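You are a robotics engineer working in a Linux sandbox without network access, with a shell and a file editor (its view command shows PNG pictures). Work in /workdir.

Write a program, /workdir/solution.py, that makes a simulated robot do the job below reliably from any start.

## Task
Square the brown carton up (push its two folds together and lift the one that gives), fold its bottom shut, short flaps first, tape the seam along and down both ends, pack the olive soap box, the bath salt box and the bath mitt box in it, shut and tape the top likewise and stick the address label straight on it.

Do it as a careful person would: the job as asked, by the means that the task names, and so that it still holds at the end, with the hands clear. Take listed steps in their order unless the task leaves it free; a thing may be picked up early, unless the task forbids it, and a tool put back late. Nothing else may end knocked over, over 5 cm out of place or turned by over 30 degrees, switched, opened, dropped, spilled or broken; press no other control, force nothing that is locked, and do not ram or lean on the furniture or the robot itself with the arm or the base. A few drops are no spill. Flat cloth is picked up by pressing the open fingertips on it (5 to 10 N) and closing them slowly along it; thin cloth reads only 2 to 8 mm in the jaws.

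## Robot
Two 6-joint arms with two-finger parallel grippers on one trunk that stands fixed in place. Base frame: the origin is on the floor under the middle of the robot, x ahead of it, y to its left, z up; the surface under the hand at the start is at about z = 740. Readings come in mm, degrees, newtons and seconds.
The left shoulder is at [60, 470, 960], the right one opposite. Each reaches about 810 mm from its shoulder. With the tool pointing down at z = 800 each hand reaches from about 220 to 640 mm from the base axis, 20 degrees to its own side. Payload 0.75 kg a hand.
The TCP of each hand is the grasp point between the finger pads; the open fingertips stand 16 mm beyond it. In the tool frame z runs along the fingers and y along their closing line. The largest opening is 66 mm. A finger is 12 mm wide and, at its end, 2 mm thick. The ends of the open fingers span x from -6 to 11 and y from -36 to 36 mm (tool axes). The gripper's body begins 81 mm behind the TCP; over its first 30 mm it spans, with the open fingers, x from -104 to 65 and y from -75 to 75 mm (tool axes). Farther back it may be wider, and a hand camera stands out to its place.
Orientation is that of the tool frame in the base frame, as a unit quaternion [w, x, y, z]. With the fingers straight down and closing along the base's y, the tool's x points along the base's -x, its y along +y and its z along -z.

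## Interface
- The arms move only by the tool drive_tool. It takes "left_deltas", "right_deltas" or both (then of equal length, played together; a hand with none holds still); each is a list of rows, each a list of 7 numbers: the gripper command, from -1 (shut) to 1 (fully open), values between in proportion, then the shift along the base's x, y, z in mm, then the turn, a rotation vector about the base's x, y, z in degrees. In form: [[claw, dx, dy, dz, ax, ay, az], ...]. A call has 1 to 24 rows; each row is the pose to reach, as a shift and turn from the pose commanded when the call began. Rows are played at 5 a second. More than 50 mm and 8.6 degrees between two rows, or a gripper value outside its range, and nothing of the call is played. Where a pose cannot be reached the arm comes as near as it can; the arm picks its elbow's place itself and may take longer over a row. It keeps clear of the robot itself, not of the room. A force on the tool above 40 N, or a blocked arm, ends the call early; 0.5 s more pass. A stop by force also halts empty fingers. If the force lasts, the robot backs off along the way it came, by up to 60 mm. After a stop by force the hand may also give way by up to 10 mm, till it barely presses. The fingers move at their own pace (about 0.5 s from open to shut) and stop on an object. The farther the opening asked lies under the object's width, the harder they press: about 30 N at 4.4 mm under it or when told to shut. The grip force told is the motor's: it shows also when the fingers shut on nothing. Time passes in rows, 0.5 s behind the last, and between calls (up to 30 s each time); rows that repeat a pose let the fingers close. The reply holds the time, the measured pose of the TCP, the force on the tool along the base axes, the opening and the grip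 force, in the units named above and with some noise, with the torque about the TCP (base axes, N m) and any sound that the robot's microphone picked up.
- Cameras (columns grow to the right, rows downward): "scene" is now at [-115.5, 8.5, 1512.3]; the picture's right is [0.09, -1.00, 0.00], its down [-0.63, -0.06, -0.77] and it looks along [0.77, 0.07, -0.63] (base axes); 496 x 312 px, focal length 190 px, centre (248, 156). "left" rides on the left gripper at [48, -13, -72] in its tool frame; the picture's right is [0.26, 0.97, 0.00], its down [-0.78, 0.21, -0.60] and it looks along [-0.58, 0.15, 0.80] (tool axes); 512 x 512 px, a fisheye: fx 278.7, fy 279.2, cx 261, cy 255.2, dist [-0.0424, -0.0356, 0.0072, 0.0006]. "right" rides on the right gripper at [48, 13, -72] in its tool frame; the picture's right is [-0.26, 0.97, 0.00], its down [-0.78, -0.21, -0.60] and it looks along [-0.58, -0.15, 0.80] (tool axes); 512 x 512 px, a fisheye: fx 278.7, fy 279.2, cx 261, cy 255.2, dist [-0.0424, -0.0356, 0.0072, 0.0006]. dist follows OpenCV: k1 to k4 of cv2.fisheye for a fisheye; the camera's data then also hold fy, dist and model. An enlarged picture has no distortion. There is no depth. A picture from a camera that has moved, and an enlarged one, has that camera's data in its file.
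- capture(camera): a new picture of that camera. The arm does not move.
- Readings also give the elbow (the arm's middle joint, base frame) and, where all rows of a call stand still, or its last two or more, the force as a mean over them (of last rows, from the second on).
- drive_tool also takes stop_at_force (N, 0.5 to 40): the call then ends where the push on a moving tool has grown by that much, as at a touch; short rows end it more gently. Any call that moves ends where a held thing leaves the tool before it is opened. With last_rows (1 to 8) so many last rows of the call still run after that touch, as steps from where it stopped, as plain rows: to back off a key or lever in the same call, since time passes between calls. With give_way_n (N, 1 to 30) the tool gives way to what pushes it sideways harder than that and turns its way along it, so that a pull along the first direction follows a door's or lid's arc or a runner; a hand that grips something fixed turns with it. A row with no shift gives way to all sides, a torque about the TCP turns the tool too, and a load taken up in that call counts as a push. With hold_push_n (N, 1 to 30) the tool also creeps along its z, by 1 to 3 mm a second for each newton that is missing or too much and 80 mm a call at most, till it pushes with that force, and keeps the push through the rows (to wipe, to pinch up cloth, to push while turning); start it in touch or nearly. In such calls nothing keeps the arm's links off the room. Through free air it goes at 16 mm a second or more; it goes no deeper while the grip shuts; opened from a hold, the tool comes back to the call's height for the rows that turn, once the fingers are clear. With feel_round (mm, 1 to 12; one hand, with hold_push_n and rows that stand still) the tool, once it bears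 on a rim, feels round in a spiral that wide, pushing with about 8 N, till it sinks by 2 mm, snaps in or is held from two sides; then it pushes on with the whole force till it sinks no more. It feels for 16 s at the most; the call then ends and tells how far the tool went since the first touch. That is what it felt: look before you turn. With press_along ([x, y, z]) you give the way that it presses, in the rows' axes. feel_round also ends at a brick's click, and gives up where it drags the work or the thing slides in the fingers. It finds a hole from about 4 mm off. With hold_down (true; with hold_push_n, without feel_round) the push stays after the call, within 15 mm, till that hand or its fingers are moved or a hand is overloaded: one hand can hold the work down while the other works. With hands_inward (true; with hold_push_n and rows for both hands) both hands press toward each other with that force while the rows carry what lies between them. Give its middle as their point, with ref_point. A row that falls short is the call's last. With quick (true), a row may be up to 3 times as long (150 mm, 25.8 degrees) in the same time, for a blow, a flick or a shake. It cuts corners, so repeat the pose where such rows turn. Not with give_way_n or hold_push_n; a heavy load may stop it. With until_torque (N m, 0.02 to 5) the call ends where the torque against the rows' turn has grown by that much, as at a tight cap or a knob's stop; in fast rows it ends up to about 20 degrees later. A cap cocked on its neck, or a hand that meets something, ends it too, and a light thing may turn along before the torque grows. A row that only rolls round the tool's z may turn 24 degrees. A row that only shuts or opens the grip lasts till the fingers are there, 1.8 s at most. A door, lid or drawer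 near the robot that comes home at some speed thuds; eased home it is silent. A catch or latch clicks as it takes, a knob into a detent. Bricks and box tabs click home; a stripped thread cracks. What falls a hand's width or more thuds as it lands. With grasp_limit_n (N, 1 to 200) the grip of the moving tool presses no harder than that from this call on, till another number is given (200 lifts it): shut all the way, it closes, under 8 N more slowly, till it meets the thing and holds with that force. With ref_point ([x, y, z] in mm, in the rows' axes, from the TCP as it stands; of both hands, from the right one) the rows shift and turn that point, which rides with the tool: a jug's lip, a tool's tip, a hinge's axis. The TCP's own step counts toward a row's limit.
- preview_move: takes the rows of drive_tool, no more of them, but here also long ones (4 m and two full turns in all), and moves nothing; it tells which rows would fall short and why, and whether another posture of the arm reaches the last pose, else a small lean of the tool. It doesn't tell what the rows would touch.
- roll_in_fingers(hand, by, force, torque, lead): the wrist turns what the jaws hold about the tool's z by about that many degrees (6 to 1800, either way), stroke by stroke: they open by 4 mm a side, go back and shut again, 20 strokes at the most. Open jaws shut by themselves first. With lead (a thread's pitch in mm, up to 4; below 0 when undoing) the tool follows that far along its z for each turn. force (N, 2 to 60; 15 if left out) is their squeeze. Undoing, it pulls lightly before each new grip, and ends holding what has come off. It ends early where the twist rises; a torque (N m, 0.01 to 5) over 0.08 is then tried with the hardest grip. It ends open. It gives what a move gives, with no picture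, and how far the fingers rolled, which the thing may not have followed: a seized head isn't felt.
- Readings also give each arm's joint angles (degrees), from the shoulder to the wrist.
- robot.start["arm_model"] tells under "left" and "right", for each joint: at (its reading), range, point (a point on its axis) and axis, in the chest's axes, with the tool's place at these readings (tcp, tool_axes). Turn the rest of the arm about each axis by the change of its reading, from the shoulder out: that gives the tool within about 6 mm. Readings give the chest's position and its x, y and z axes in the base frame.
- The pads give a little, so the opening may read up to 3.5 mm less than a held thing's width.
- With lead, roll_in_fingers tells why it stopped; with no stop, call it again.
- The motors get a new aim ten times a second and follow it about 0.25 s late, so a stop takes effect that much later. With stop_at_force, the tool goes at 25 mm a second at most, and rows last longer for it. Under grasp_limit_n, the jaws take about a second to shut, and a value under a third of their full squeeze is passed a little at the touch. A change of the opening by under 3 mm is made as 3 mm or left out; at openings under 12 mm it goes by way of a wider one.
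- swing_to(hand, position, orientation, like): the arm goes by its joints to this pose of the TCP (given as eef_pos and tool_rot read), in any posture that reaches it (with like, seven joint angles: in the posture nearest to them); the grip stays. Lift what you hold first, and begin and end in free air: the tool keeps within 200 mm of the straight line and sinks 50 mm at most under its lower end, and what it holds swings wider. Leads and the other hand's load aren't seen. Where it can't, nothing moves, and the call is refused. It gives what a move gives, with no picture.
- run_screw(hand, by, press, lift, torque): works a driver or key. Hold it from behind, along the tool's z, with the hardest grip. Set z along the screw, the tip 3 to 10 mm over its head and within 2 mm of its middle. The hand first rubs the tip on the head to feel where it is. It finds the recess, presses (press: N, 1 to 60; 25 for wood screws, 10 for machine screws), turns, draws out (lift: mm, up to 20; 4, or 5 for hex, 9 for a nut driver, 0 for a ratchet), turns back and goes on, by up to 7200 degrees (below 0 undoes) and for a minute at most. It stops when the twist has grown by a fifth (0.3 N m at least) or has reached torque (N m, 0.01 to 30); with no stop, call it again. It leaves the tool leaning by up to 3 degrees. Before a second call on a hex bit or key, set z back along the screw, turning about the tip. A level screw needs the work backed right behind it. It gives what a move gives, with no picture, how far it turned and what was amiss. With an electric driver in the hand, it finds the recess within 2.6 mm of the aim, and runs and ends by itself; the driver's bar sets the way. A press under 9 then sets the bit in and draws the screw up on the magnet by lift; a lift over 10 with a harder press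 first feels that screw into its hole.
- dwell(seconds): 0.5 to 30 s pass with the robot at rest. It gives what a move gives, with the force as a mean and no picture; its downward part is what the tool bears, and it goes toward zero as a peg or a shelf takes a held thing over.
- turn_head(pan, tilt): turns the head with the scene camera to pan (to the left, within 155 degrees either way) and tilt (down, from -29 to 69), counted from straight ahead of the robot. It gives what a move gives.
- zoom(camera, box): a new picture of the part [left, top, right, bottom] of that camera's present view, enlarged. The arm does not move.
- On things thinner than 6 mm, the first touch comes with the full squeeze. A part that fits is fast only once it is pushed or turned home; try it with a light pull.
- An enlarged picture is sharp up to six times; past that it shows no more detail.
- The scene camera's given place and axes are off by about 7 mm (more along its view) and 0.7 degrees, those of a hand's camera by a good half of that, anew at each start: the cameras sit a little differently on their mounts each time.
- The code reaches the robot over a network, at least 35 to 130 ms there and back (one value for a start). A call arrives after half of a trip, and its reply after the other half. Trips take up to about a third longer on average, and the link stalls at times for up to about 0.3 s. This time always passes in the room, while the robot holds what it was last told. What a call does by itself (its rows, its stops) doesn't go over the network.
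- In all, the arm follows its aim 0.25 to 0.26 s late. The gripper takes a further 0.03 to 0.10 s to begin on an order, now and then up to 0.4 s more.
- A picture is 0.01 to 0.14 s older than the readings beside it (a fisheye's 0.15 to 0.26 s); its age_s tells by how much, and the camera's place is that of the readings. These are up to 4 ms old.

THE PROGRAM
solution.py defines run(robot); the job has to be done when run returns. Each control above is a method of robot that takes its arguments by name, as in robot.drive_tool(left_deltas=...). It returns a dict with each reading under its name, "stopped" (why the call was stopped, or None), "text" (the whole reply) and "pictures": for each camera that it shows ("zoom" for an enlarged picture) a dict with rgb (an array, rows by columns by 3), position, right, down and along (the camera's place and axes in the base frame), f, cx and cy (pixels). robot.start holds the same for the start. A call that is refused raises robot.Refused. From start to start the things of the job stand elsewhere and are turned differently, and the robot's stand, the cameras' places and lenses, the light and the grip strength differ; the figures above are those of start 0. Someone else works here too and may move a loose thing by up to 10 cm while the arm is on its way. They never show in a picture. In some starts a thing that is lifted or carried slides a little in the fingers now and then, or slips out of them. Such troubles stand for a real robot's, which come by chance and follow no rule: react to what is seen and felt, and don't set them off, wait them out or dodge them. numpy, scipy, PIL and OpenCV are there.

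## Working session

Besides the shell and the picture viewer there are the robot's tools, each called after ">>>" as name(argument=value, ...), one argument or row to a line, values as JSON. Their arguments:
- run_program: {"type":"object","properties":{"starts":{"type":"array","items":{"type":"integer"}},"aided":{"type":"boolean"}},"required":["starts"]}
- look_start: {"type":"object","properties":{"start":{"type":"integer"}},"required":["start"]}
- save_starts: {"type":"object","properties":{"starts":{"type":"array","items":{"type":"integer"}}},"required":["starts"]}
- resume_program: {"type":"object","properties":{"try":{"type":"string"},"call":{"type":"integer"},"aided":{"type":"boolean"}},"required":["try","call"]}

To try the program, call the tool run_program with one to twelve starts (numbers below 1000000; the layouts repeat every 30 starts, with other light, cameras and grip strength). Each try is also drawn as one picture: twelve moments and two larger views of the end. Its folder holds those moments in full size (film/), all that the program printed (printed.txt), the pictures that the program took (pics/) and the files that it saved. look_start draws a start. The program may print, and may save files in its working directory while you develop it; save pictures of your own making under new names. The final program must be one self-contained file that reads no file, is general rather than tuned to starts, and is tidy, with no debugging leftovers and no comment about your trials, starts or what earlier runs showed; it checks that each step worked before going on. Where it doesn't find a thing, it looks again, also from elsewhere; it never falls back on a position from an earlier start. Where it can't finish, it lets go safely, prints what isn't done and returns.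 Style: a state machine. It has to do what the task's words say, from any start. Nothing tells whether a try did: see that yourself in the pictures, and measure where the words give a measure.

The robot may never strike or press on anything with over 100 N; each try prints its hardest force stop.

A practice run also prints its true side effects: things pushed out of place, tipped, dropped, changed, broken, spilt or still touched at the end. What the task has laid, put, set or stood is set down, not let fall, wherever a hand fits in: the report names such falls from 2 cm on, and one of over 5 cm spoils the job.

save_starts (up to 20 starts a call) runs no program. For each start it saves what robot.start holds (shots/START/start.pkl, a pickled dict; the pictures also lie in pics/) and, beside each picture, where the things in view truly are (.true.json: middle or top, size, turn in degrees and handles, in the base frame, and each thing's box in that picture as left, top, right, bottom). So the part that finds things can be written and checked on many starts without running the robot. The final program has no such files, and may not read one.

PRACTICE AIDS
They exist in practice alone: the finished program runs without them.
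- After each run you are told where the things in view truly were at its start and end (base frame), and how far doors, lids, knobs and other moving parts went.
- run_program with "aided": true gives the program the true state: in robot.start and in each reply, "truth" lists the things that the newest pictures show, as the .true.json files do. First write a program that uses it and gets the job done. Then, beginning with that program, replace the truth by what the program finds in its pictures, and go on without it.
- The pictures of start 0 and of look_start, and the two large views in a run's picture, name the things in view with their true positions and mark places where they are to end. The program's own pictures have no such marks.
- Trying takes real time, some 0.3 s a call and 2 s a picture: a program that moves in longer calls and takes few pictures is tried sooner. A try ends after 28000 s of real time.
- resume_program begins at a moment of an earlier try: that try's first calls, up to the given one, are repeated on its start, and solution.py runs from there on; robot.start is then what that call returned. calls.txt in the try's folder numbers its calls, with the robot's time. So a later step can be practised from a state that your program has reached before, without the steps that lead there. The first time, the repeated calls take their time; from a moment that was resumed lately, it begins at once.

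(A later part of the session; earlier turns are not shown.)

```bash
cd /workdir && sed -n 870,1129p src/c_job.py; cat src/b_model.py
```

```text
    def turn_over(self):
        """Both hands squeeze the long walls near the open end, lift the carton and roll it over between them."""
        rig, carton = self.rig, self.carton
        _, run, across = self.seam
        start, high = carton.middle - SQUEEZE_OFFSET * EZ, TABLE + 170

        def route(inward, spot, swing, roll):
            def pose(share, height, clear=0.0, force=SQUEEZE, dip=8):
                toward = turn(EZ, share * swing) @ inward
                rot = rolled(tool_along(cos(dip) * toward - sin(dip) * EZ, np.cross(EZ, toward)), (share - 0.5) * roll * (inward @ across))
                centre = np.append((start + share * (spot - start))[:2], height)
                return tip_at(centre - toward * (WIDTH / 2 + CARD + clear), rot, force * toward, SHUT)

            up, down, low, steep = start[2], TABLE + HEIGHT / 2 + SQUEEZE_OFFSET + 8, 13, 26
            return [pose(0, up + 90, 28, 0, steep), pose(0, up, 18, 0, steep), pose(0, up, 0, 0, low), pose(0, up, dip=low),
                    pose(0, up + 20, dip=low), *(pose(share, high) for share in np.linspace(0, 1, 16)),
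                    pose(1, down + 14, dip=low), pose(1, down, dip=low), pose(1, down, 0, 0, low),
                    pose(1, down + 5, 20, 0, steep), pose(1, down + 110, 28, 0, steep)]

        def plans():
            for least_room in (18, 10, 2):
                for (spot, direction), roll in itertools.product(self.lane.turning_places(), (180, -180)):
                    swing = wrap(direction - bearing(run), 180)
                    routes = {self.left: route(-across, spot, swing, roll), self.right: route(across, spot, swing, roll)}
                    if min(self.lane.room(aims[-4:-1]) for aims in routes.values()) > least_room:
                        signs = {arm: next((sign for sign in (1, -1) if arm.least_bend(aims, sign) > LEAST_BEND), 0)
                                 for arm, aims in routes.items()}
                        if all(signs.values()):
                            yield spot, swing, routes, signs
            raise Trouble("the carton cannot be turned over where it stands")

        spot, swing, routes, signs = next(plans())
        print("  turn to", spot, swing + bearing(run), [round(self.lane.room(aims[1:4])) for aims in routes.values()], [round(self.lane.room(aims[-4:-1])) for aims in routes.values()])
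        for arm, aims in routes.items():
            rig.swing(arm, aims[0], signs[arm])
        self.confirm_carton()

        def part(first, last, **options):
            rig.move({arm: aims[first:last] for arm, aims in routes.items()}, **options)

        part(1, 2, step=16)
        rig.settle(*rig.arms, tolerance=2)
        part(2, 4, step=5, pause=1)
        self.held = "carton", rig.arms
        for first, last, step, swivel in ((4, 6, 10, 3), (6, 13, 14, 6), (13, -4, 14, 6)):
            part(first, last, step=step, swivel=swivel)
            note(self, "turning")
            print("  span", norm(self.left.tip - self.right.tip))
            if norm(self.left.tip - self.right.tip) < WIDTH - 12:
                self.held = None
                raise Trouble("the carton is not between the hands")
        part(-4, -2, step=4, pause=1)
        self.held = None
        part(-2, None, step=14)
        self.end = TOP
        self.stand_back(carton.standing(spot, bearing(run) + swing, bottom_up=False))
        return "place_carton"

    def over_slot(self, z, aside, pitch, bank):
        """Aim with the next box above its place in the carton, or aside from that toward the near flap."""
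        _, run, across = self.seam
        point = self.carton.middle - self.boxes_left[0].slot * run - aside * across
        return tip_at(np.append(point[:2], z), pitched(-across, pitch, bank, -run), BOX_WEIGHT * EZ)

    def over_rim(self):
        """Aims with the next box beside the carton and above it, at a height that clears the flaps."""
        top, _, across = self.seam
        z = top[2] + FLAP + self.boxes_left[0].size[2] + 5
        high, = choose(self.left, ([self.over_slot(z, 16 - pitch / 2, pitch, bank)] for pitch, bank in CARRY_TILTS))
        return replace(high, pos=high.pos + 150 * across), high

    def take_box(self):
        """Take the next box by its top, so that the hand need not go down between the flaps."""
        rig, left = self.rig, self.left
        box = self.eye.box(self.boxes_left[0])
        length, thickness, _ = box.kind.size
        outward = unit((box.top - left.shoulder) * (1, 1, 0))
        along = heading(box.yaw) * np.sign(heading(box.yaw) @ outward)
        spot = box.top - GRIP_DEPTH * EZ + (length - 55) / 3 * along
        above, grasp = choose(left, ([tip_at(spot + 45 * EZ, rot, grip=OPEN), tip_at(spot, rot)]
                                     for pitch, bank in PICK_TILTS for rot in [pitched(along, pitch, bank, outward)]))
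        beside, _ = self.over_rim()
        self.arrive(left, above, 60)
        if norm(self.eye.box(box.kind).top - box.top) > 9:
            raise Trouble(f"the {box.kind.name} is not where it was")
        rig.go(left, grasp, step=10)
        rig.settle(left, tolerance=2)
        rig.grip(left, SHUT, grasp_limit_n=BOX_SQUEEZE)
        if not thickness - 5 < left.width < thickness + 4:
            rig.grip(left, OPEN)
            raise Trouble(f"the {box.kind.name} is not between the fingers")
        free, lifted = (tip_at(spot + offset, grasp.rot, BOX_WEIGHT * EZ) for offset in (20 * EZ, 85 * EZ - 25 * outward))
        midway = (lifted.pos + beside.pos) / 2 + 25 * EZ
        midway = Aim(midway, tool(bearing(midway - left.shoulder), 20))
        self.held, self.way_back = ("box", [left]), [free, grasp]
        rig.go(left, free, step=8)
        rig.go(left, lifted, step=22)
        self.way_back = [midway, lifted, free, grasp]
        rig.go(left, midway, beside, step=22)
        return "set_box_in"

    def set_box_in(self):
        rig, left, kind = self.rig, self.left, self.boxes_left[0]
        _, thickness, height = kind.size
        self.carton = self.eye.glimpse(self.carton)
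        self.confirm_carton()
        beside, high = self.over_rim()
        low, = choose(left, ([self.over_slot(self.seam[0][2] + 5, 20, pitch, bank)] for pitch, bank in kind.tilts), easy=50)
        floor = TABLE + 2 * CARD + height - GRIP_DEPTH
        rig.go(left, high, step=22)
        rig.settle(left, tolerance=3)
        self.way_back = [beside, *self.way_back[-4:]]
        rig.go(left, low, step=10, swivel=3)
        rig.settle(left, tolerance=2)
        while left.aim.pos[2] + TIP > floor - 5 and left.lag[2] > -6:
            rig.shift(left, -7 * EZ, step=3.5)
        note_box(self, kind)
        print("  set down", left.tip[2] - floor, left.width)
        if left.tip[2] > floor + 28 or left.width < thickness - 8:
            raise Trouble(f"the {kind.name} has not come to stand in the carton")
        rig.relax(left)
        rig.grip(left, jaws(thickness + 12), grasp_limit_n=200)
        self.held = None
        rig.go(left, *(replace(aim, load=NO_LOAD) for aim in (low, high, beside)), step=16, swivel=4)
        note_box(self, kind)
        self.tick(f"pack the {kind.name}")
        self.stand_back(self.carton)
        return "place_carton"

    # ------------------------------------------------------------ labelling

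    def label_place(self):
        """Where the label belongs: on the near flap, along the seam."""
        top, run, across = self.seam
        return Label(top - (WIDTH / 4 + 1) * across + np.clip(top[0] - 380, -28, 28) * run, -run)

    def label_pin(self, joints):
        """Aims of the left hand above the label's far end and on it, when the right arm has these joint angles."""
        _, run, across = self.seam
        place = self.label_place()
        spot = place.middle + 22 * place.along + 8 * across
        return choose(self.left, ([tip_at(spot + 40 * EZ, rot, grip=jaws(24)), tip_at(spot + 2 * EZ, rot, -6 * EZ)]
                                  for lean in (45, 35, 52, 58, 64) for sideways in (0, -7, -13, 7, -19)
                                  for rot in [tool_leaning(-across, lean, sideways, closing=run)]), beside=(self.right, joints))

    def take_label(self):
        """Pinch the end that stands out from the feeder and draw the label off."""
        rig, right = self.rig, self.right
        label, place = self.eye.label(), self.label_place()

        def taking(grasp):
            pinch, back = label.pinched(grasp), -label.along
            steep = label.pinched((min(grasp[0] + 22, 65), *grasp[1:])).rot
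            return [Aim(pinch.pos + 28 * back + 6 * EZ, pinch.rot, jaws(22), NO_LOAD), Aim(pinch.pos), Aim(pinch.pos + 30 * back + 10 * EZ),
                    Aim(pinch.pos + 72 * back + 45 * EZ), Aim(pinch.pos + 65 * back + 110 * EZ, steep), Aim(pinch.pos + 30 * back + 165 * EZ)]

        def laying(grasp):
            laid = place.pinched(grasp)
            return [replace(laid, pos=laid.pos + 90 * EZ), laid, Aim(laid.pos - 25 * place.along + 8 * EZ)]

        def easiest(route, aside, roll, sign):
            options = [(pitch, aside, roll) for pitch in LABEL_PITCHES]
            return max(((min(right.least_bend(route(grasp), sign), EASY_BEND), grasp, sign) for grasp in options), key=lambda o: o[0])

        def worth(plan):
            """Turning the wrist over on the way with the label counts against a plan."""
            (bend, _, sign), (bend_laid, _, sign_laid) = plan
            return min(bend, bend_laid) - 12 * (sign != sign_laid)

        def works(plan):
            (bend, _, _), (bend_laid, grasp, sign) = plan
            laid = place.pinched(grasp)
            with suppress(Trouble):
                return min(bend, bend_laid) > LEAST_BEND and self.label_pin(right.solve(laid.pos, laid.rot, flex_sign=sign))

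        plans = [plan for aside in LABEL_ASIDES for roll in (90, -90)
                 for plan in itertools.product(*([easiest(route, aside, roll, sign) for sign in (1, -1)] for route in (taking, laying)))]
        plan = next(filter(works, sorted(plans, key=worth, reverse=True)), None)
        if plan is None:
            raise Trouble("the label is out of reach")
        (_, grasp, sign), (_, self.label_grasp, self.label_sign) = plan
        print("  plan", plan)
        before, pinch, *off = taking(grasp)
        rig.swing(right, replace(before, pos=before.pos + 70 * EZ), sign)
        rig.go(right, before)
        rig.settle(right, tolerance=1.5)
        if norm(self.eye.label(least_share=0.4).middle - label.middle) > 8:
            raise Trouble("the label is not where it was")
        rig.go(right, pinch, step=8)
        rig.settle(right, tolerance=1.5)
        rig.grip(right, SHUT)
        note_label(self)
        rig.go(right, *off[:2], step=6)
        rig.go(right, *off[2:], step=16)
        note_label(self)
        if self.eye.still_shows(label):
            raise Trouble("the label has not come with the fingers")
        self.review = "lay_label"
        return "lay_label"

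    def lay_label(self):
        rig, right = self.rig, self.right
        self.carton = self.eye.carton(self.carton)
        place = self.label_place()
        laid = place.pinched(self.label_grasp)
        rig.swing(right, replace(laid, pos=laid.pos + 90 * EZ), self.label_sign)
        rig.settle(right, tolerance=1.5)
        self.confirm_carton()
        self.held, self.review = ("label", [right]), "smooth_label"
        rig.go(right, Aim(laid.pos + 45 * EZ + 8 * place.along), step=8)
        rig.go(right, Aim(laid.pos + 25 * EZ + 3 * place.along), Aim(laid.pos + 6 * EZ), step=4)
        note_label(self)
        return "press_label"

    def press_label(self):
        """The left hand pins the far end while the right one lets go."""
        rig, left, right = self.rig, self.left, self.right
        place, (above, on) = self.label_place(), self.label_pin(right.planned)
        self.arrive(left, above, 50)
        rig.go(left, on, step=6, pause=1)
        note_label(self)
        rig.grip(right, jaws(10))
        self.held = None
        rig.shift(right, -25 * place.along + 3 * EZ, step=3)
        note_label(self)
        rig.shift(right, 70 * EZ)
        rig.go(left, replace(above, load=NO_LOAD))
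        self.stand_back(self.carton)
        return "smooth_label"

    def smooth_label(self):
        """Dab the label down where it has come to lie."""
        rig, right = self.rig, self.right
        place = self.eye.stuck_label(self.label_place())
        spots = [place.middle + along * place.along for along in (-36, -12, 12, 36)]
        closing = np.cross(EZ, place.along)
        dabs = choose(right, ([tip_at(spot + height * EZ, rot, -force * EZ, jaws(30)) for spot in spots for height, force in ((14, 0), (1, 7), (14, 0))]
                              for tilt, roll in ((0, 0), (0, 180), (6, 0)) for rot in [rolled(tool_leaning(closing, tilt), roll)]))
        self.arrive(right, dabs[0], 60)
        rig.go(right, *dabs, step=7)
        self.withdraw(right, 50, 30)
        self.stand_back(self.carton)
        note_label(self)
        return "check_label"

    def check_label(self):
        place = self.label_place()
        askew = wrap(bearing(self.eye.stuck_label(place).along) - bearing(place.along), 180)
        print("  askew", askew)
        if abs(askew) < 8:
            self.tick("stick the label on")
        return "give_up" if self.doubtful + self.to_do else None


def run(robot):
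    job = Job(robot)
    while job.state:
        job.step()


# ---------------------------------------------------------------- the things

LENGTH, WIDTH, HEIGHT, FLAP, CARD = 200.0, 140.0, 96.0, 70.0, 3.5
SEAM = LENGTH + 2 * CARD
FRONT, RIGHT_WALL, BACK, LEFT_WALL = range(4)
BOTTOM, TOP = -1, 1
BACK_BOTTOM = (BACK, BOTTOM)
WORK_HEADING = 150.0


@dataclass
class Carton:
    """Origin: middle of the front wall's inner face. Axes: along it, bottom to top, and inward."""
    origin: np.ndarray
    axes: np.ndarray
    shear: float = 2.0
    flaps: dict = field(default_factory=lambda: {(w, e): 0.0 for w in range(4) for e in (BOTTOM, TOP)})

    def point(self, u, v, w):
        return self.origin + self.axes @ vec(u, v, w)

    @property
    def middle(self):
        return self.point(WIDTH / 2 * cos(self.shear), 0, WIDTH / 2 * sin(self.shear))

    @property
    def lying(self):
        return abs(self.axes[2, 2]) > 0.5

    def wall_frame(self, wall):
        """Middle of a wall's inner face, the vector along it and its outward normal."""
        long, short = self.axes @ vec(LENGTH, 0, 0), self.axes @ vec(cos(self.shear), 0, sin(self.shear)) * WIDTH
        along, across = ((long, -short), (short, long), (-long, short), (-short, -long))[wall]
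        return self.middle + across / 2, along, np.cross(self.axes[:, 1], unit(along))

    def flap_frame(self, flap):
        """Middle of a flap's hinge, the vector along it, the way to its free edge and its outward normal."""
        middle, along, normal = self.wall_frame(flap[0])
        axial, angle = flap[1] * self.axes[:, 1], self.flaps[flap]
        facing = normal * cos(angle) + axial * sin(angle)
        hinge = middle + axial * (HEIGHT / 2 - flap[0] % 2 * CARD) + CARD / 2 * (normal - facing)
        return hinge, along, axial * cos(angle) - normal * sin(angle), facing

    def panels(self):
        """Corners of the inner faces of all walls and flaps, and their outward normals."""
        short = WIDTH * vec(cos(self.shear), 0, sin(self.shear))
        starts = np.array([-LENGTH / 2 * EX, LENGTH / 2 * EX, LENGTH / 2 * EX + short, short - LENGTH / 2 * EX])
        ends = starts[[1, 2, 3, 0]]
        outward = (ends - starts)[:, ::-1] * (1, 0, -1) / vec(LENGTH, WIDTH, LENGTH, WIDTH)[:, None]
        half = (HEIGHT / 2 - vec(0, CARD, 0, CARD))[:, None] * EY
        faces, normals = [[starts - half, ends - half, ends + half, starts + half]], [outward]
        for end in (BOTTOM, TOP):
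            angles = np.radians([[self.flaps[wall, end]] for wall in range(4)])
            normals.append(outward * np.cos(angles) + end * EY * np.sin(angles))
            out = FLAP * (end * EY * np.cos(angles) - outward * np.sin(angles))
            hinge = end * half + CARD / 2 * (outward - normals[-1])
            faces.append([starts + hinge, ends + hinge, ends + hinge + out, starts + hinge + out])
        return self.origin + np.hstack(faces).swapaxes(0, 1) @ self.axes.T, np.vstack(normals) @ self.axes.T

    def with_flaps(self, angles):
        return replace(self, flaps={**self.flaps, **angles})

    def moved(self, spot, angle):
        """The same carton, slid to spot and turned by angle."""
        spin = turn(EZ, angle)
        return replace(self, origin=np.append(spot[:2], self.middle[2]) + spin @ (self.origin - self.middle), axes=spin @ self.axes)

    def is_near(self, other, distance, angle):
        return norm(self.middle - other.middle) < distance and norm(turn_between(self.axes, other.axes)) < angle

    def standing(self, spot, direction, bottom_up):
        u, v = -heading(direction), -EZ if bottom_up else EZ
        moved = replace(self, origin=np.zeros(3), axes=np.column_stack([u, v, np.cross(u, v)]))
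        height = HEIGHT / 2 + (FLAP + 1 if bottom_up else CARD / 2)
        return replace(moved, origin=vec(spot[0], spot[1], TABLE + height) - moved.middle)


@dataclass(frozen=True)
class BoxKind:
    """Its length, thickness and height; its place along the carton; the hand's tilts that fit in there."""
    name: str
    colour: str
    size: tuple
    slot: float
    tilts: tuple


BOARD = (180, 220, 8)
BOX_FACES = np.array([(1, 3, 7, 5), (0, 1, 3, 2), (4, 5, 7, 6), (0, 1, 5, 4), (2, 3, 7, 6)])
BOXES = (BoxKind("olive soap box", "green", (85, 36, 56), -2, ((3, 0), (6, 3), (8, 6))),
         BoxKind("bath salt box", "pink", (70, 42, 66), 48, ((3, 10), (5, 15), (8, 20))),
         BoxKind("bath mitt box", "blue", (100, 30, 62), -50, ((3, -10), (3, -5), (3, 0), (8, 0))))


@dataclass
class Box:
    kind: BoxKind
    top: np.ndarray
    yaw: float

    @property
    def corners(self):
        signs = np.array([(i, j, k) for i in (-0.5, 0.5) for j in (-0.5, 0.5) for k in (-1, 0)])
        return self.top + signs * self.kind.size @ turn(EZ, self.yaw).T


LABEL_LENGTH, LABEL_WIDTH, LABEL_PINCH, FEEDER_Z = 90.0, 60.0, 13.0, TABLE + 75


@dataclass
class Label:
    """Along points from the end that is pinched to the other one."""
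    middle: np.ndarray
    along: np.ndarray

    @property
    def corners(self):
        across = np.cross(EZ, self.along)
        return np.array([self.middle + (i * LABEL_LENGTH * self.along + j * LABEL_WIDTH * across) / 2
                         for i, j in ((-1, -1), (1, -1), (1, 1), (-1, 1))])

    def pinched(self, grasp):
        pitch, aside, roll = grasp
        rot = tool(bearing(self.along), 90 - pitch, roll)
        return tip_at(self.middle - (LABEL_LENGTH / 2 - LABEL_PINCH) * self.along, turn(rot[:, 1] * np.sign(rot[2, 1]), aside) @ rot)


GUN_WEIGHT, ROLLER_RADIUS, GUN_TILT, GUN_LYING_Z = 5.0, 12.5, 30.0, TABLE + 29
ROLLER, GUN_MASS_CENTRE, GUN_GRASP = vec(137, -51, 0), vec(15, -5, 0), vec(-54, -18, -21)
GUN_NOSE, ROLL, ROLL_RADIUS = vec(144, -58, -29), vec(35, 8, 0), 52.5


def cylinder(middle, radius, half_length):
    return np.array([middle + radius * heading(a) + end * half_length * EZ for a in range(0, 360, 18) for end in (-1, 1)])


HANDLE_SHAPE = np.array([(x + math.copysign(dx, x + 94), -18 + y * dy, z * dz) for x in (-152, -28) for y in (-1, 1) for z in (-1, 1)
                         for dx, dy, dz in ((3, 8, 12), (0, 11, 12), (0, 8, 15))])
HUB_SHAPE, ROLL_SHAPE = cylinder(ROLL + 25 * EZ, 37, 0.5), cylinder(ROLL, ROLL_RADIUS, 24)
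ROLLER_FRONT = np.array([ROLLER + ROLLER_RADIUS * heading(angle) + z * EZ for angle in (-110, -90, -70, -50) for z in (-24, 24)])


@dataclass
class Gun:
    """Axes: from handle to nose, from roller to blade, and upward as it lies. Once held, also the tool's pose in these."""
    origin: np.ndarray
    axes: np.ndarray
    hand_pos: np.ndarray = None
    hand_rot: np.ndarray = None
    pivot: float = 0.0

    def aim(self, roller, axes, force=(0, 0, 0), borne=1.0):
        """Aim that carries the gun with its roller at a point, where it exerts force."""
        lever = axes @ (ROLLER - self.hand_pos)
        load = wrench(borne * GUN_WEIGHT * EZ, axes @ (GUN_MASS_CENTRE - self.hand_pos)) + wrench(np.asarray(force, float), lever)
        return Aim(roller - lever, axes @ self.hand_rot, SHUT, load)

    def hanging(self, roller, run, lean, force=(0, 0, 0)):
        """The same with the nose down and the handle leaning ahead along run. A turn in the jaws is made good only in part."""
        nose, up = -sin(lean) * run - cos(lean) * EZ, np.cross(EZ, run)
        return self.aim(roller, np.column_stack([nose, np.cross(up, nose), up]) @ turn(EY, 0.3 * self.pivot), force)

    def pose(self, pos, rot):
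        """Origin and axes of the gun that a hand in this pose holds."""
        axes = rot @ self.hand_rot.T
        return pos - axes @ self.hand_pos, axes

    def pivoted(self, angle):
        """The same gun, turned in the jaws about their closing line."""
        return replace(self, hand_rot=turn(EY, -angle) @ self.hand_rot, pivot=self.pivot + angle)

    def tipped(self, angle, height=0.0):
        """Aim with the gun tipped up on its nose, where it lies: so its weight does not twist it in the jaws."""
        axes = turn(EZ, -0.65 * angle) @ turn(self.axes @ heading(55), angle) @ self.axes
        nose = self.origin + self.axes @ GUN_NOSE + height * EZ
        return self.aim(nose + axes @ (ROLLER - GUN_NOSE), axes, (0, 0, 0 if height else -2))


def outline(middle, yaw, size):
    """Points round a level rectangle."""
    steps = np.linspace(-0.5, 0.5, 15)
    edges = np.array([point for end in (-0.5, 0.5) for step in steps for point in ((end, step), (step, end))])
    return middle + (edges * size[:2]) @ turn(EZ, yaw)[:, :2].T


@dataclass
class Lane:
    """The free part of the table: x of its front and back, the least x for pinning a flap, and what bounds it on either side."""
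    front: float
    back: float
    pin: float
    gun: Gun
    boxes: list

    @property
    def gun_side(self):
        return (self.gun.origin + self.gun.axes @ ROLL)[1] + ROLL_RADIUS

    @property
    def box_side(self):
        return min(box.corners[:, 1].min() for box in self.boxes)

    @property
    def board(self):
        """Points round the board that the boxes stand on."""
        return outline(np.mean([box.top for box in self.boxes], axis=0), self.boxes[0].yaw, BOARD)

    @property
    def nearest(self):
        """Least x of a lying carton's middle that leaves room for a hand in front of it."""
        return max(self.front + 142, self.pin + 114)

    def room(self, aims):
        """How near to the boxes and the tape gun a hand's body comes at these aims."""
        points = np.vstack([aim.pos + HAND_CORNERS @ aim.rot.T for aim in aims])
        gaps = [np.abs((points - box.top) @ turn(EZ, box.yaw)) - vec(*box.kind.size[:2], 0) / 2 for box in self.boxes]
        for gap, box in zip(gaps, self.boxes):
            gap[:, 2] = points[:, 2] - box.top[2]
        local = (points - self.gun.origin) @ self.gun.axes
        gaps += [np.abs(local - (-94, -18, 0)) - (59, 11, 15),
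                 np.column_stack([np.hypot(*(local - ROLL)[:, :2].T) - ROLL_RADIUS, local[:, 2] - 29])]
        return min(gap.max(axis=1).min() for gap in gaps)

    def flat_place(self, carton):
        """Where the flat carton lies free, with room for a finger beside its right fold; None if it does so now."""
        gun = self.gun
        roll = gun.origin + (ROLL + ROLL_RADIUS * np.array([heading(a) for a in range(0, 360, 10)])) @ gun.axes.T
        handle = outline(gun.origin + gun.axes @ vec(-94, -18, 0), bearing(gun.axes[:, 0]), (118, 22))
        things = np.vstack([self.board, roll, handle])

        def cost(place):
            x, y, yaw = place
            local = (things - (x, y, 0)) @ turn(EZ, yaw)
            beyond = np.abs(local[:, :2] - (WIDTH / 2, 0)) - ((LENGTH + WIDTH) / 2, HEIGHT / 2 + FLAP)
            finger = np.hypot(local[:, 0] - LENGTH / 2 - WIDTH - 18, local[:, 1] + 34).min()
            far = x + HEIGHT / 2 + FLAP + max(-100 * cos(yaw), 240 * cos(yaw))
            lacking = vec(14 - beyond.max(axis=1).min(), 42 - finger, far + 8 - self.back, self.nearest - x - 60 * cos(yaw))
            return np.sum(np.maximum(lacking, 0) ** 2 * (1, 1, 6, 1)) + ((x - self.nearest) / 4) ** 2 + ((yaw + 90) / 1.5) ** 2 + ((y - 40) / 25) ** 2

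        x, y, yaw = min(itertools.product(range(410, 496, 6), range(-60, 280, 6), (-98, -94, -90, -86, -82)), key=cost)
        if cost((*carton.origin[:2], bearing(carton.axes[:, 0]))) > cost((x, y, yaw)) + 45:
            return Carton(vec(x, y, TABLE + CARD), turn(EZ, yaw))

    def squaring_place(self):
        low, high = self.gun_side + 205, self.box_side - 215
        x = min(self.nearest, self.back - 124)
        return vec(x, np.clip(0, low, high) if low < high else (low + high) / 2, TABLE + CARD)

    def standing_place(self, wish, leftmost):
        """A spot for the standing carton and the heading of its seam."""
        x = max(360, self.front + 86)
        y = max(min(wish - (x - 360) / 2, leftmost), self.gun.origin[1] + 192)
        return vec(x, y, TABLE), WORK_HEADING + 0.06 * max(y, 0)

    def taping_place(self):
        return self.standing_place(-5, self.box_side - 220)

    def turning_places(self):
        spot, _ = self.taping_place()
        changes = sorted(itertools.product((0, 15, 30, -15), (0, -12, 12, -24, 24, -36), (0, 9, -9, 18)), key=norm)
        return [(vec(max(spot[0], 385) + dx, spot[1] + dy, TABLE), 162.0 + angle) for dx, dy, angle in changes]

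    def packing_place(self):
        return self.standing_place(25, self.board[:, 1].min() - 122)
```

```bash
cd /workdir && grep -h -E "^ *(edge|half|near) " runs/08[01]_start*/log.txt | head -120; ls runs | tail -14
```

```text
  edge [-0.7  0.7  0. ]
  half [ 0.7  0.1 -0. ]
  near 3.520841610985599
  edge [-1.2 -0.9 -0.5]
  half [ -8.2   7.7 -15. ]
  edge [-0.1 -1.1 -1.4]
  half [0.6 0.3 0.9]
  near 4.377362444157711
  edge [-0.3 -0.9 -1.6]
  half [ 0.5  0.2 -1. ]
  near 4.745702936760267
  edge [ 0.4 -0.8 -1.3]
  half [ 1.  -0.7 -1.3]
  near 4.244980701633267
  edge [ 0.6  0.5 -3.1]
  half [ 0.5  0.6 -1.8]
  near 3.1993962563491323
  edge [ 0.   1.1 -3.3]
  half [ 0.2  1.3 -2. ]
  near 3.529947520578162
  edge [1.1 1.  5.9]
  edge [ 1.3  2.9 10.2]
  edge [2.2 2.1 7.2]
  edge [1.2 3.3 6.9]
  edge [0.  2.2 5.1]
  half [0.  4.1 7.7]
  near -21.947194256495436
  edge [-1.2  3.7 10.8]
  edge [ 0.2  0.3 -1.2]
  half [ 0.6 -0.2 -4. ]
  near 3.6790572417256726
  edge [-0.8 -0.2 -0.3]
  half [-0.3  1.3  0.5]
  near 3.6634200465149434
  edge [-0.3  0.8 -0.2]
  half [ -1.9   4.9 -13.6]
  edge [0.1 0.4 1.2]
  half [-0.1  2.2 -0.5]
  near 2.9107483106420204
  edge [-0.8 -0.9  0.7]
  half [-0.7  0.1  1.5]
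  near 3.081853674409331
  edge [ 0.1 -0.2 -0.6]
  half [ 0.1  0.3 -2.7]
  near 3.7692764350973675
  edge [-1.7 -1.2 -1.7]
  half [-0.8  0.7 -2.4]
  near 4.659001045468472
  edge [-0.4  0.2 -0.5]
  half [ 1.1  1.3 -2.2]
  near 3.6949247399426213
  edge [-0.4 -0.8 -0.8]
  half [ 0.5  0.4 -0.6]
  near 4.239942273648239
  edge [-1.7 -0.2 -0.7]
  half [-1.8 -0.7 -1.6]
  near 3.9785420694545337
  edge [-0.3 -1.5 -0.8]
  half [ 0.2  1.  -1.2]
  near 4.542812404528149
  edge [ 0.  -0.5 -1.4]
  half [ 1.3 -0.2 -3.8]
  near 4.530585026089625
  edge [-2.  -0.1 -1.3]
  half [-1.3  1.1 -1. ]
  near 4.596584114068037
  edge [-1.1  0.1 -0. ]
  half [ -2.8   2.8 -13.2]
  edge [-2.  -1.7  0.5]
  half [ -2.7   1.7 -11.9]
  edge [ 0.  -0.2 -0.1]
  half [ 0.1  1.  -1.9]
  near 3.2020929015108095
  edge [-0.7 -0.2  0.3]
  half [-0.6  2.   1. ]
  near 3.204940619729655
  edge [-1.2 -0.8 -1.2]
  half [-0.6 -1.2 -2.8]
  near 4.3647433306798575
  edge [-0.9 -0.1 -1.2]
  half [-0.3  1.1 -0.7]
  near 4.420376913359746
  edge [ 1.8 -2.6  1. ]
  half [-1.1  1.8  6.4]
  near -34.75879938977505
  edge [-0.   3.2  7.7]
  edge [-0.2 -0.   0.4]
  half [-0.1  0.1 -2.1]
  near 2.554138434713991
  edge [-0.1  0.2  0.8]
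  half [0.1 1.5 0.1]
  near 2.9868578110211956
  edge [-0.4 -1.6 -0.3]
  half [ 0.2 -0.4 -1.5]
  near 3.21083848200135
080_start40
080_start54
080_start59
080_start7
080_start9
081_start1
081_start2
081_start21
081_start27
081_start38
081_start40
081_start54
081_start59
082_start1
```

```bash
cd /workdir && cat dev.py | head -220; cat tools/brief.sh tools/seg.sh
```

```text
"""dev harness: builds the program from src/, logs, saves the job at each state, resumes"""
import sys,os,glob,pickle,types,builtins,traceback,re,json
import numpy as np
np.set_printoptions(precision=1,suppress=True,linewidth=200)
def source(): return ''.join(open(f).read() for f in sorted(glob.glob('/workdir/src/[a-z]_*.py')))
if not os.path.exists('/tmp/prog.py') or open('/tmp/prog.py').read()!=source(): open('/tmp/prog.py','w').write(source())
M=types.ModuleType('prog'); sys.modules['prog']=M
exec(compile(source(),'/tmp/prog.py','exec'),M.__dict__)
from prog import *
def log(*a,**k):
    with open('log.txt','a') as f: builtins.print(*a,file=f,**k)
M.print=lambda *a:log(*(('!!',) if len(a)==1 and not a[0].startswith(' ') else ()),*a)
def ii(v): return '('+','.join(str(int(round(x))) for x in v)+')'
class Tap:
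    live=None
    def __init__(s,robot): Tap.live=robot; s.n=0; s.truth={}; s.loud=False; s.rig=None; s.note(robot.start)
    @property
    def start(s): return Tap.live.start
    @property
    def Refused(s): return Tap.live.Refused
    def note(s,r):
        for t in r.get('truth') or []: s.truth[t['name']]=dict(t,call=s.n)
    def __getattr__(s,name):
        if name.startswith('__'): raise AttributeError(name)
        def f(**k):
            r=getattr(Tap.live,name)(**k); s.n+=1; s.note(r); s.last={k:v for k,v in r.items() if k.endswith("force")}
            x=' | '.join(l[:200] for l in r['text'].split('\n') if l and not l.startswith(('stops so far','time_s','left_','right_','chest','head pan','left joints allow','right joints allow')))
            if name in('drive_tool','swing_to','dwell') and (s.loud or x):
                o=f'[{s.n}] {name[:5]}'
                for a in s.rig.arms:
                    if a.side+'_deltas' in k or k.get('hand')==a.side:
                        p=np.array(r[a.side+'_eef_pos']); o+=f" {a.side[0].upper()} p{ii(p)} e{np.round(p-a.aim.pos,1)} F{ii(r[a.side+'_force'])} w{r[a.side+'_width']:.1f}"
                log(o,x)
            return r
        return f
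NAMES={FRONT:'front',RIGHT_WALL:'right',BACK:'back',LEFT_WALL:'left'}
def true_carton(tap,prior):
    T={k[13:]:t for k,t in tap.truth.items() if k.startswith('brown carton') and t['call']==tap.n}
    c=replace(prior,flaps=dict(prior.flaps))
    for w in ('left wall','right wall'):
        if w in T: c.shear=T[w]['now']
    if 'back wall' in T: c.shear=180-T['back wall']['now']
    obs=[]
    for w,n in NAMES.items():
        k=n+' wall' if w else ''
        if k in T: obs.append((w,None,np.array(T[k]['centre'],float)))
        for e,m in ((BOTTOM,'bottom'),(TOP,'top')):
            t=T.get(f'{n} {m} flap')
            if t: c.flaps[w,e]=t['now']; obs.append((w,e,np.array(t['centre'],float)))
    def mk(x): return replace(c,origin=prior.origin+x[:3],axes=turn_by(x[3:])@prior.axes)
    def res(x):
        d=mk(x); o=[x*1e-3]
        for w,e,p in obs:
            if e is None: m,a,n=d.wall_frame(w); o.append(m+n*CARD/2-p)
            else: h,a,out,n=d.flap_frame((w,e)); o.append(h+out*FLAP/2+n*CARD/2-p)
        return np.concatenate(o)
    r=least_squares(res,np.zeros(6),loss='soft_l1',f_scale=1.5); d=mk(r.x); d.err=np.abs(r.fun).max(); d.seen=len(obs); return d
def show(c): return f"mid{ii(c.middle)} u{bearing(c.axes[:,0]):.0f} uz={np.degrees(np.arcsin(c.axes[2,0])):.0f} vz={np.degrees(np.arcsin(np.clip(c.axes[2,1],-1,1))):.0f} th={c.shear:.0f} B{ii([c.flaps[w,BOTTOM] for w in range(4)])} T{ii([c.flaps[w,TOP] for w in range(4)])}"
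REC=[]
def keep(**k):
    with open('rec.pkl','ab') as f: pickle.dump(k,f)
def cur(tap,name):
    t=tap.truth.get(name); return t if t and t['call']==tap.n else None
class Watch(Eye):
    """the real eye, compared with the truth where there is one"""
    def zoom(s,point,half):
        c,rgb=Eye.zoom(s,point,half); s.lastpic=dict(call=s.robot.n,camera=c,rgb=rgb,error=s.error,col=s.table_colour,front=s.front,truth=[t for t in s.robot.truth.values() if t['call']==s.robot.n]); return c,rgb
    def keep(s,kind,**k): keep(kind=kind,**s.lastpic,**k)
    def __getstate__(s): return {k:v for k,v in s.__dict__.items() if k!='lastpic'}
    def calibrate(s):
        r=Eye.calibrate(s); log('  calib',r,s.error,*[a.offset for a in s.rig.arms],[round(a.true_state(rd,a.offset)[0][2]+16*a.true_state(rd,a.offset)[1][2,2]-z,1) for a,rd,z in s.touches]); return r
    def versus(s,c,tag):
        t=true_carton(s.robot,c); f=cur(s.robot,'brown carton'); o=''
        if t.seen>2: o=f" ERR{ii(c.middle-t.middle)} yaw{wrap(bearing(c.axes[:,0])-bearing(t.axes[:,0])):.0f} th{c.shear-t.shear:.0f} {({k:round(c.flaps[k]-t.flaps[k]) for k in c.flaps if abs(c.flaps[k]-t.flaps[k])>6}) or ''}"
        elif f: o=f" err{ii(c.point(0,0,-CARD/2)-f['centre'])} yaw{wrap(bearing(c.axes[:,0])-f['yaw'],180):.0f} tilt{f['tilt']}"
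        log(f'  {tag}[{s.robot.n}]',show(c),o); return t
    def likeliest(s,guesses,*flaps):
        try: c=Eye.likeliest(s,guesses,*flaps)
        except Trouble: s.keep('carton',prior=guesses[0],flaps=flaps,found=None); raise
        s.versus(c,'wide'); s.keep('wide',found=c,guesses=guesses); return c
    def carton(s,prior,*flaps):
        try: c=Eye.carton(s,prior,*flaps)
        except Trouble: s.keep('carton',prior=prior,flaps=flaps,found=None); raise
        s.versus(c,'look'); s.keep('carton',prior=prior,flaps=flaps,found=c); return c
    def glimpse(s,prior,*flaps):
        c=Eye.glimpse(s,prior,*flaps); s.versus(c,'glim' if c is not prior else 'BLIND'); s.keep('glimpse',prior=prior,flaps=flaps,found=c); return c
    def nearest(s,prior,*flaps):
        r=Eye.nearest(s,prior,*flaps)
        if sys._getframe(1).f_code.co_name=='confirm_carton': s.versus(r[0],'conf'); s.keep('confirm',prior=prior,found=r[0])
        return r
    def is_taped(s,*a): r=Eye.is_taped(s,*a); s.keep('tape',args=a,found=r); return r
    def off(s,name,pos,yaw,found):
        t=cur(s.robot,name); s.keep(name,found=found)
        log(f'  {name[-8:]}[{s.robot.n}]',ii(pos[:2]),round(yaw),t and f"err{ii((pos-t['centre'])[:2])} {wrap(yaw-t['yaw'],180):.0f}"); return found
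    def gun(s): g=Eye.gun(s); return s.off('red tape gun',g.origin,bearing(g.axes[:,0]),g)
    def box(s,k): b=Eye.box(s,k); return s.off(k.name,b.top,b.yaw,b)
    def label(s,**k): l=Eye.label(s,**k); return s.off('address label',l.middle,bearing(l.along)-90,l)
    def stuck_label(s,p): l=Eye.stuck_label(s,p); return s.off('address label',l.middle,bearing(l.along)-90,l)
    def lane(s,p): l=Eye.lane(s,p); log('  lane',l.front,l.back,l.pin); return l
def note(job,tag):
    e=job.eye; e.zoom(job.carton.middle,300); t=true_carton(e.robot,job.carton); e.keep('note',tag=tag,state=job.state,prior=job.carton,true=t)
    if t.seen>2: log(f'  {tag}[{e.robot.n}]',show(t))
def note_gun(job):
    g,a,e=job.gun,job.right,job.eye; G=a.rot@g.hand_rot.T; o=a.pos-G@g.hand_pos
    e.zoom(o+G@vec(60,-20,0),250); t=cur(e.robot,'red tape gun'); e.keep('held gun',state=job.state,origin=o,axes=G,gun=replace(g),pos=a.pos,rot=a.rot,carton=job.carton)
    top,run,across=job.seam; d=o+G@ROLLER-top+103.5*run
    log(f"  roller[{e.robot.n}] u,w,z",ii([d@run,d@across,d[2]]),f'lean {np.degrees(np.arcsin(-G[:,0]@run)):.0f} rips {job.rig.rips}',t and f"true-believed in gun axes{ii(G.T@(vec(*t['centre'])-o))} tilt {t.get('tilt')} w{a.width:.1f}")
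def note_box(job,box):
    e=job.eye; e.zoom(job.carton.middle+40*EZ,200); t=cur(e.robot,box.name); top,run,across=job.seam; e.keep('packed',box=box,carton=job.carton)
    if t: d=vec(*t['centre'])-job.carton.middle; log(f'  box[{e.robot.n}] slot,w',ii([-d@run,d@across]),t['foot_top_z'],'yaw',round(wrap(t['yaw']-bearing(across),180)),'tilt',t['tilt'])
def note_label(job):
    a,e=job.right,job.eye; e.zoom(a.tip+30*a.rot[:,2] if a.pos[1]>-600 or a.pos[2]<1000 else job.carton.middle+50*EZ,180); t=cur(e.robot,'address label'); e.keep('held label',state=job.state,pos=a.pos,rot=a.rot,carton=job.carton)
    p=job.label_place()
    if t: log(f'  label[{e.robot.n}]',ii(t['centre']),'yaw',t['yaw'],'tilt',t['tilt'],t['foot_top_z'],'tip',ii(a.tip),'w',a.width,'place',ii(p.middle),round(bearing(p.along)-90))
M.note,M.note_gun,M.note_box,M.note_label=note,note_gun,note_box,note_label
EDGE={0:242,1:320,2:262,3:248,4:244,5:220,6:230,7:250,8:320,9:236,10:256,11:238,12:228,13:250,14:210,15:220,16:250,17:294,18:252,19:260,20:264,21:240,22:220,23:254,24:292,25:302,26:308,27:294,28:246,29:224}
def things(n): return {t['name']:t for t in json.load(open(f'/workdir/shots/{n}/all.json'))}
def layout(gun): return min(range(30),key=lambda n:norm(vec(*things(n)['red tape gun']['centre'])-gun))
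def go(robot,resume=None,until=None,loud=(),first=None,eye=Watch,most=3):
    """resume=(run prefix,call); stops before state until"""
    if resume:
        Tap.live=robot; job=pickle.load(open(f'/workdir/runs/{resume[0]}/state{resume[1]}.pkl','rb')); tap=job.rig.robot
        if first: job.state=first
    else:
        saves={}; tap=Tap(robot); job=Job(tap); job.eye=eye(job.rig); tap.rig=job.rig
    while True:
        pickle.dump(job,open(f'state{tap.n}.pkl','wb')); log(f'== {job.state} @{tap.n}')
        if job.state is None or job.state==until or (job.state=='recover' and sum(n for k,n in job.tries.items() if k[0]=='recover')>=most): break
        tap.loud=job.state in loud or loud=='all'
        try: job.step()
        except Exception as e:
            log('!!',repr(e),[f'{f.name}:{f.lineno}' for f in traceback.extract_tb(e.__traceback__)][2:]); break
    return job
def why(arm,aims,near=None,beside=None):
    lo,hi=M.JOINT_LOW,M.JOINT_HIGH; M.JOINT_LOW,M.JOINT_HIGH=lo-999,hi+999; last=arm.aim
    for a in aims:
        last=a.after(last); q=arm.solve(last.pos,last.rot,near); near=q if q is not None else near
        log('  ',arm.side[0],ii(last.pos),None if q is None else ii(q),f'gap {trunk_gap(last):.0f}',q is not None and f'{trunk_gap(arm.as_read(q)):.0f}',q is not None and beside and [(round(hand_gap(last,o)),round(hand_gap(arm.as_read(q),beside[0].as_read(beside[0].solve(o.pos,o.rot))))) for o in beside[1]])
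    M.JOINT_LOW,M.JOINT_HIGH=lo,hi
M.why=why
#!/bin/bash
# brief.sh RUN [tail] : compact logs of a multi-start run
cd /workdir; for d in runs/$1_start*; do echo; echo "--- $d"; cat $d/log.txt | grep -vE "${X:-^  (look|conf|wide|soap box|salt box|mitt box|tape gun|lane|calib|shadow|pushed|carried|over|held|label|ss label|short|turn to)}" | cut -c1-${W:-150} | awk '/^==/{last=$2 $3; n++; printf "%s ", last; next} {print}' | sed -E 's/^([a-z_]+@[0-9]+ )+([a-z_]+@[0-9]+ )/\2/' | tail -${2:-40}; done; echo
#!/bin/bash
# seg.sh RUN_startS from to : log between two calls
awk -v a=$2 -v b=$3 '/^== /{n=substr($3,2)+0; f=(n>=a&&n<b)} f' /workdir/runs/$1/log.txt | sed -E 's/ uz=-?0 vz=-?90//; s/ T\((-?0,){3}-?0\)//; s/ B\(90,90,90,90\)//; s/([0-9]\.[0-9])[0-9]{3,}/\1/g; s/drive //' | awk '/^  glimpse/{printf "%s", "  e" $2; next} /^==/{printf "%s%s:", $2,$3; next} {print}' | cut -c1-${W:-150}
```

```bash
cd /workdir && grep -n -E "box\[|set down|!!" runs/08[01]_start*/log.txt | grep -E "box\[|set down" | sed -E 's/runs\///; s/\/log.txt:[0-9]+://; s/([0-9]\.[0-9])[0-9]{3,}/\1/g' | awk '{printf "%s\n", $0}' | cut -c1-120 | head -120
```

```text
080_start1  soap box[53] (603,350) 21 err(0,2) 2
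080_start1  salt box[55] (616,437) 200 err(0,2) 2
080_start1  mitt box[57] (558,500) 20 err(0,3) 0
080_start1  soap box[448] (605,351) 21 err(2,3) 2
080_start1  soap box[452] (604,351) 20 err(1,3) 1
080_start1  box[481] slot,w (-2,-8) [744.0, 801.0] yaw -1 tilt 2
080_start1  set down -0.2 36.0
080_start1  box[485] slot,w (0,-7) [744.0, 800.0] yaw 0 tilt 0
080_start1  salt box[489] (618,438) 20 err(2,3) 0
080_start1  salt box[493] (618,438) 19 err(2,3) 0
080_start1  box[512] slot,w (52,-14) [747.0, 821.0] yaw -1 tilt 13
080_start1  set down -0.9 41.7
080_start1  box[517] slot,w (60,-15) [747.0, 813.0] yaw -2 tilt 0
080_start1  mitt box[521] (560,500) 19 err(2,3) 0
080_start1  mitt box[525] (561,501) 199 err(3,4) 0
080_start1  box[547] slot,w (-53,-5) [754.0, 822.0] yaw 0 tilt 10
080_start1  set down 10.1 29.1
080_start1  box[552] slot,w (-56,-7) [747.0, 809.0] yaw 0 tilt 0
080_start12  soap box[53] (574,327) -65 err(3,0) 0
080_start12  salt box[55] (485,330) 115 err(1,0) -0
080_start12  mitt box[57] (429,267) 115 err(1,1) 0
080_start12  soap box[352] (572,327) 116 err(1,0) 1
080_start12  soap box[356] (572,327) 115 err(1,0) 0
080_start12  box[377] slot,w (-1,-12) [744.0, 800.0] yaw 0 tilt 0
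080_start12  set down -1.5 35.9
080_start12  box[381] slot,w (-1,-12) [744.0, 800.0] yaw 0 tilt 0
080_start12  salt box[385] (484,330) -64 err(0,0) 0
080_start12  salt box[389] (485,330) 115 err(1,0) 0
080_start12  box[407] slot,w (56,-16) [748.0, 822.0] yaw 0 tilt 11
080_start12  set down 5.7 41.4
080_start12  box[412] slot,w (64,-16) [747.0, 813.0] yaw 0 tilt 0
080_start12  mitt box[416] (429,267) -65 err(1,1) 0
080_start12  mitt box[420] (429,266) 115 err(1,0) 0
080_start12  box[438] slot,w (-49,-7) [756.0, 823.0] yaw 1 tilt 9
080_start12  set down 10.8 28.9
080_start12  box[443] slot,w (-53,-6) [747.0, 809.0] yaw -1 tilt 0
080_start2  soap box[53] (480,316) 98 err(5,6) 0
080_start2  salt box[55] (404,355) 103 err(4,5) 2
080_start2  mitt box[57] (334,337) 118 err(7,6) 8
080_start40  soap box[53] (401,569) 76 err(1,2) -2
080_start40  salt box[55] (469,514) 76 err(2,3) -0
080_start40  mitt box[57] (553,530) 77 err(2,3) 0
080_start54  soap box[53] (657,457) 99 err(7,-3) -3
080_start54  salt box[55] (571,480) 101 err(6,-3) -1
080_start54  mitt box[57] (502,430) -79 err(6,-3) -1
080_start59  soap box[53] (501,333) 70 err(7,5) 1
080_start59  salt box[55] (441,397) 69 err(6,3) 0
080_start59  mitt box[57] (355,391) 69 err(5,2) 0
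080_start59  soap box[401] (498,334) 68 err(5,3) -2
080_start59  soap box[405] (499,333) 67 err(6,2) -2
080_start59  box[426] slot,w (-5,-11) [744.0, 800.0] yaw 1 tilt 0
080_start59  set down -7.1 35.8
080_start59  box[431] slot,w (-5,-11) [744.0, 800.0] yaw 1 tilt 0
080_start59  salt box[435] (440,397) 68 err(5,3) -1
080_start59  salt box[439] (439,397) 70 err(4,3) 0
080_start59  box[457] slot,w (53,-16) [751.0, 826.0] yaw 2 tilt 11
080_start59  set down 5.6 41.4
080_start59  box[462] slot,w (60,-16) [747.0, 813.0] yaw 2 tilt 0
080_start59  mitt box[466] (354,391) 69 err(4,2) 0
080_start59  mitt box[470] (355,392) 68 err(5,3) -1
080_start59  box[489] slot,w (-52,-6) [758.0, 826.0] yaw 0 tilt 10
080_start59  set down 10.5 28.8
080_start59  box[493] slot,w (-54,-8) [747.0, 809.0] yaw 0 tilt 0
080_start7  soap box[53] (369,538) 52 err(-8,-4) -2
080_start7  salt box[55] (409,461) 52 err(-7,-3) -2
080_start7  mitt box[57] (491,443) 53 err(-8,-3) -1
080_start7  soap box[426] (370,539) 52 err(-7,-3) -2
080_start7  soap box[430] (370,538) 53 err(-7,-4) -1
080_start7  box[452] slot,w (2,-15) [743.0, 800.0] yaw 2 tilt 0
080_start7  set down -4.3 35.9
080_start7  box[457] slot,w (2,-15) [744.0, 800.0] yaw 2 tilt 0
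080_start7  salt box[461] (409,461) 53 err(-7,-3) -1
080_start7  salt box[465] (410,461) 53 err(-6,-3) -1
080_start7  box[484] slot,w (59,-22) [749.0, 822.0] yaw 0 tilt 11
080_start7  set down 3.8 41.4
080_start7  box[489] slot,w (67,-22) [747.0, 813.0] yaw 0 tilt 0
080_start7  mitt box[493] (493,444) 53 err(-6,-2) -1
080_start7  mitt box[497] (494,444) 53 err(-5,-2) -1
080_start7  box[516] slot,w (-48,-13) [754.0, 822.0] yaw 0 tilt 9
080_start7  set down 9.7 29.0
080_start7  box[521] slot,w (-51,-12) [747.0, 809.0] yaw 0 tilt 0
080_start9  soap box[53] (493,190) 168 err(0,-1) -1
080_start9  salt box[55] (546,258) 170 err(-1,-2) 0
080_start9  mitt box[57] (526,342) 170 err(-1,-2) 0
080_start9  soap box[339] (498,191) 170 err(5,0) 0
080_start9  soap box[343] (498,191) 170 err(5,0) 1
080_start9  box[365] slot,w (-4,-14) [743.0, 800.0] yaw 1 tilt 0
080_start9  set down -8.1 35.7
080_start9  box[369] slot,w (-4,-14) [744.0, 800.0] yaw 1 tilt 0
080_start9  salt box[373] (551,260) 170 err(4,-1) 1
080_start9  salt box[377] (551,260) -10 err(4,-1) 0
080_start9  box[396] slot,w (51,-19) [747.0, 821.0] yaw 0 tilt 13
080_start9  set down -0.5 42.0
080_start9  box[400] slot,w (59,-19) [747.0, 813.0] yaw 0 tilt 0
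080_start9  mitt box[404] (532,343) 170 err(5,-1) 0
080_start9  mitt box[408] (533,343) 170 err(6,-1) 1
080_start9  box[429] slot,w (-56,-10) [753.0, 826.0] yaw 1 tilt 10
080_start9  set down 10.6 28.9
080_start9  box[434] slot,w (-58,-12) [747.0, 809.0] yaw 0 tilt 0
081_start1  soap box[51] (603,350) 22 err(0,2) 2
081_start1  salt box[53] (616,437) 200 err(0,2) 2
081_start1  mitt box[55] (557,499) 20 err(-1,2) 1
081_start1  soap box[330] (605,351) 20 err(2,3) 1
081_start1  soap box[334] (603,350) 20 err(0,2) 1
081_start1  box[362] slot,w (-2,-9) [744.0, 800.0] yaw -1 tilt 1
081_start1  set down -5.4 36.3
081_start1  box[367] slot,w (-2,-9) [744.0, 800.0] yaw -1 tilt 0
081_start1  salt box[371] (617,437) 19 err(1,2) 0
081_start1  salt box[375] (618,438) 199 err(2,3) 0
081_start1  box[397] slot,w (55,-13) [747.0, 826.0] yaw 0 tilt 14
081_start1  set down 5.3 41.7
081_start1  box[402] slot,w (64,-11) [747.0, 813.0] yaw -2 tilt 0
081_start1  mitt box[406] (557,499) 19 err(-1,2) 0
081_start1  mitt box[410] (560,500) 200 err(2,3) 2
081_start1  box[428] slot,w (-53,-11) [763.0, 829.0] yaw 0 tilt 5
081_start1  set down 15.6 29.1
081_start1  box[432] slot,w (-53,-13) [747.0, 809.0] yaw -1 tilt 0
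081_start2  soap box[51] (480,315) -79 err(5,5) 3
081_start2  salt box[53] (396,343) -82 err(3,4) 0
081_start2  mitt box[55] (325,298) 97 err(5,4) -1
```

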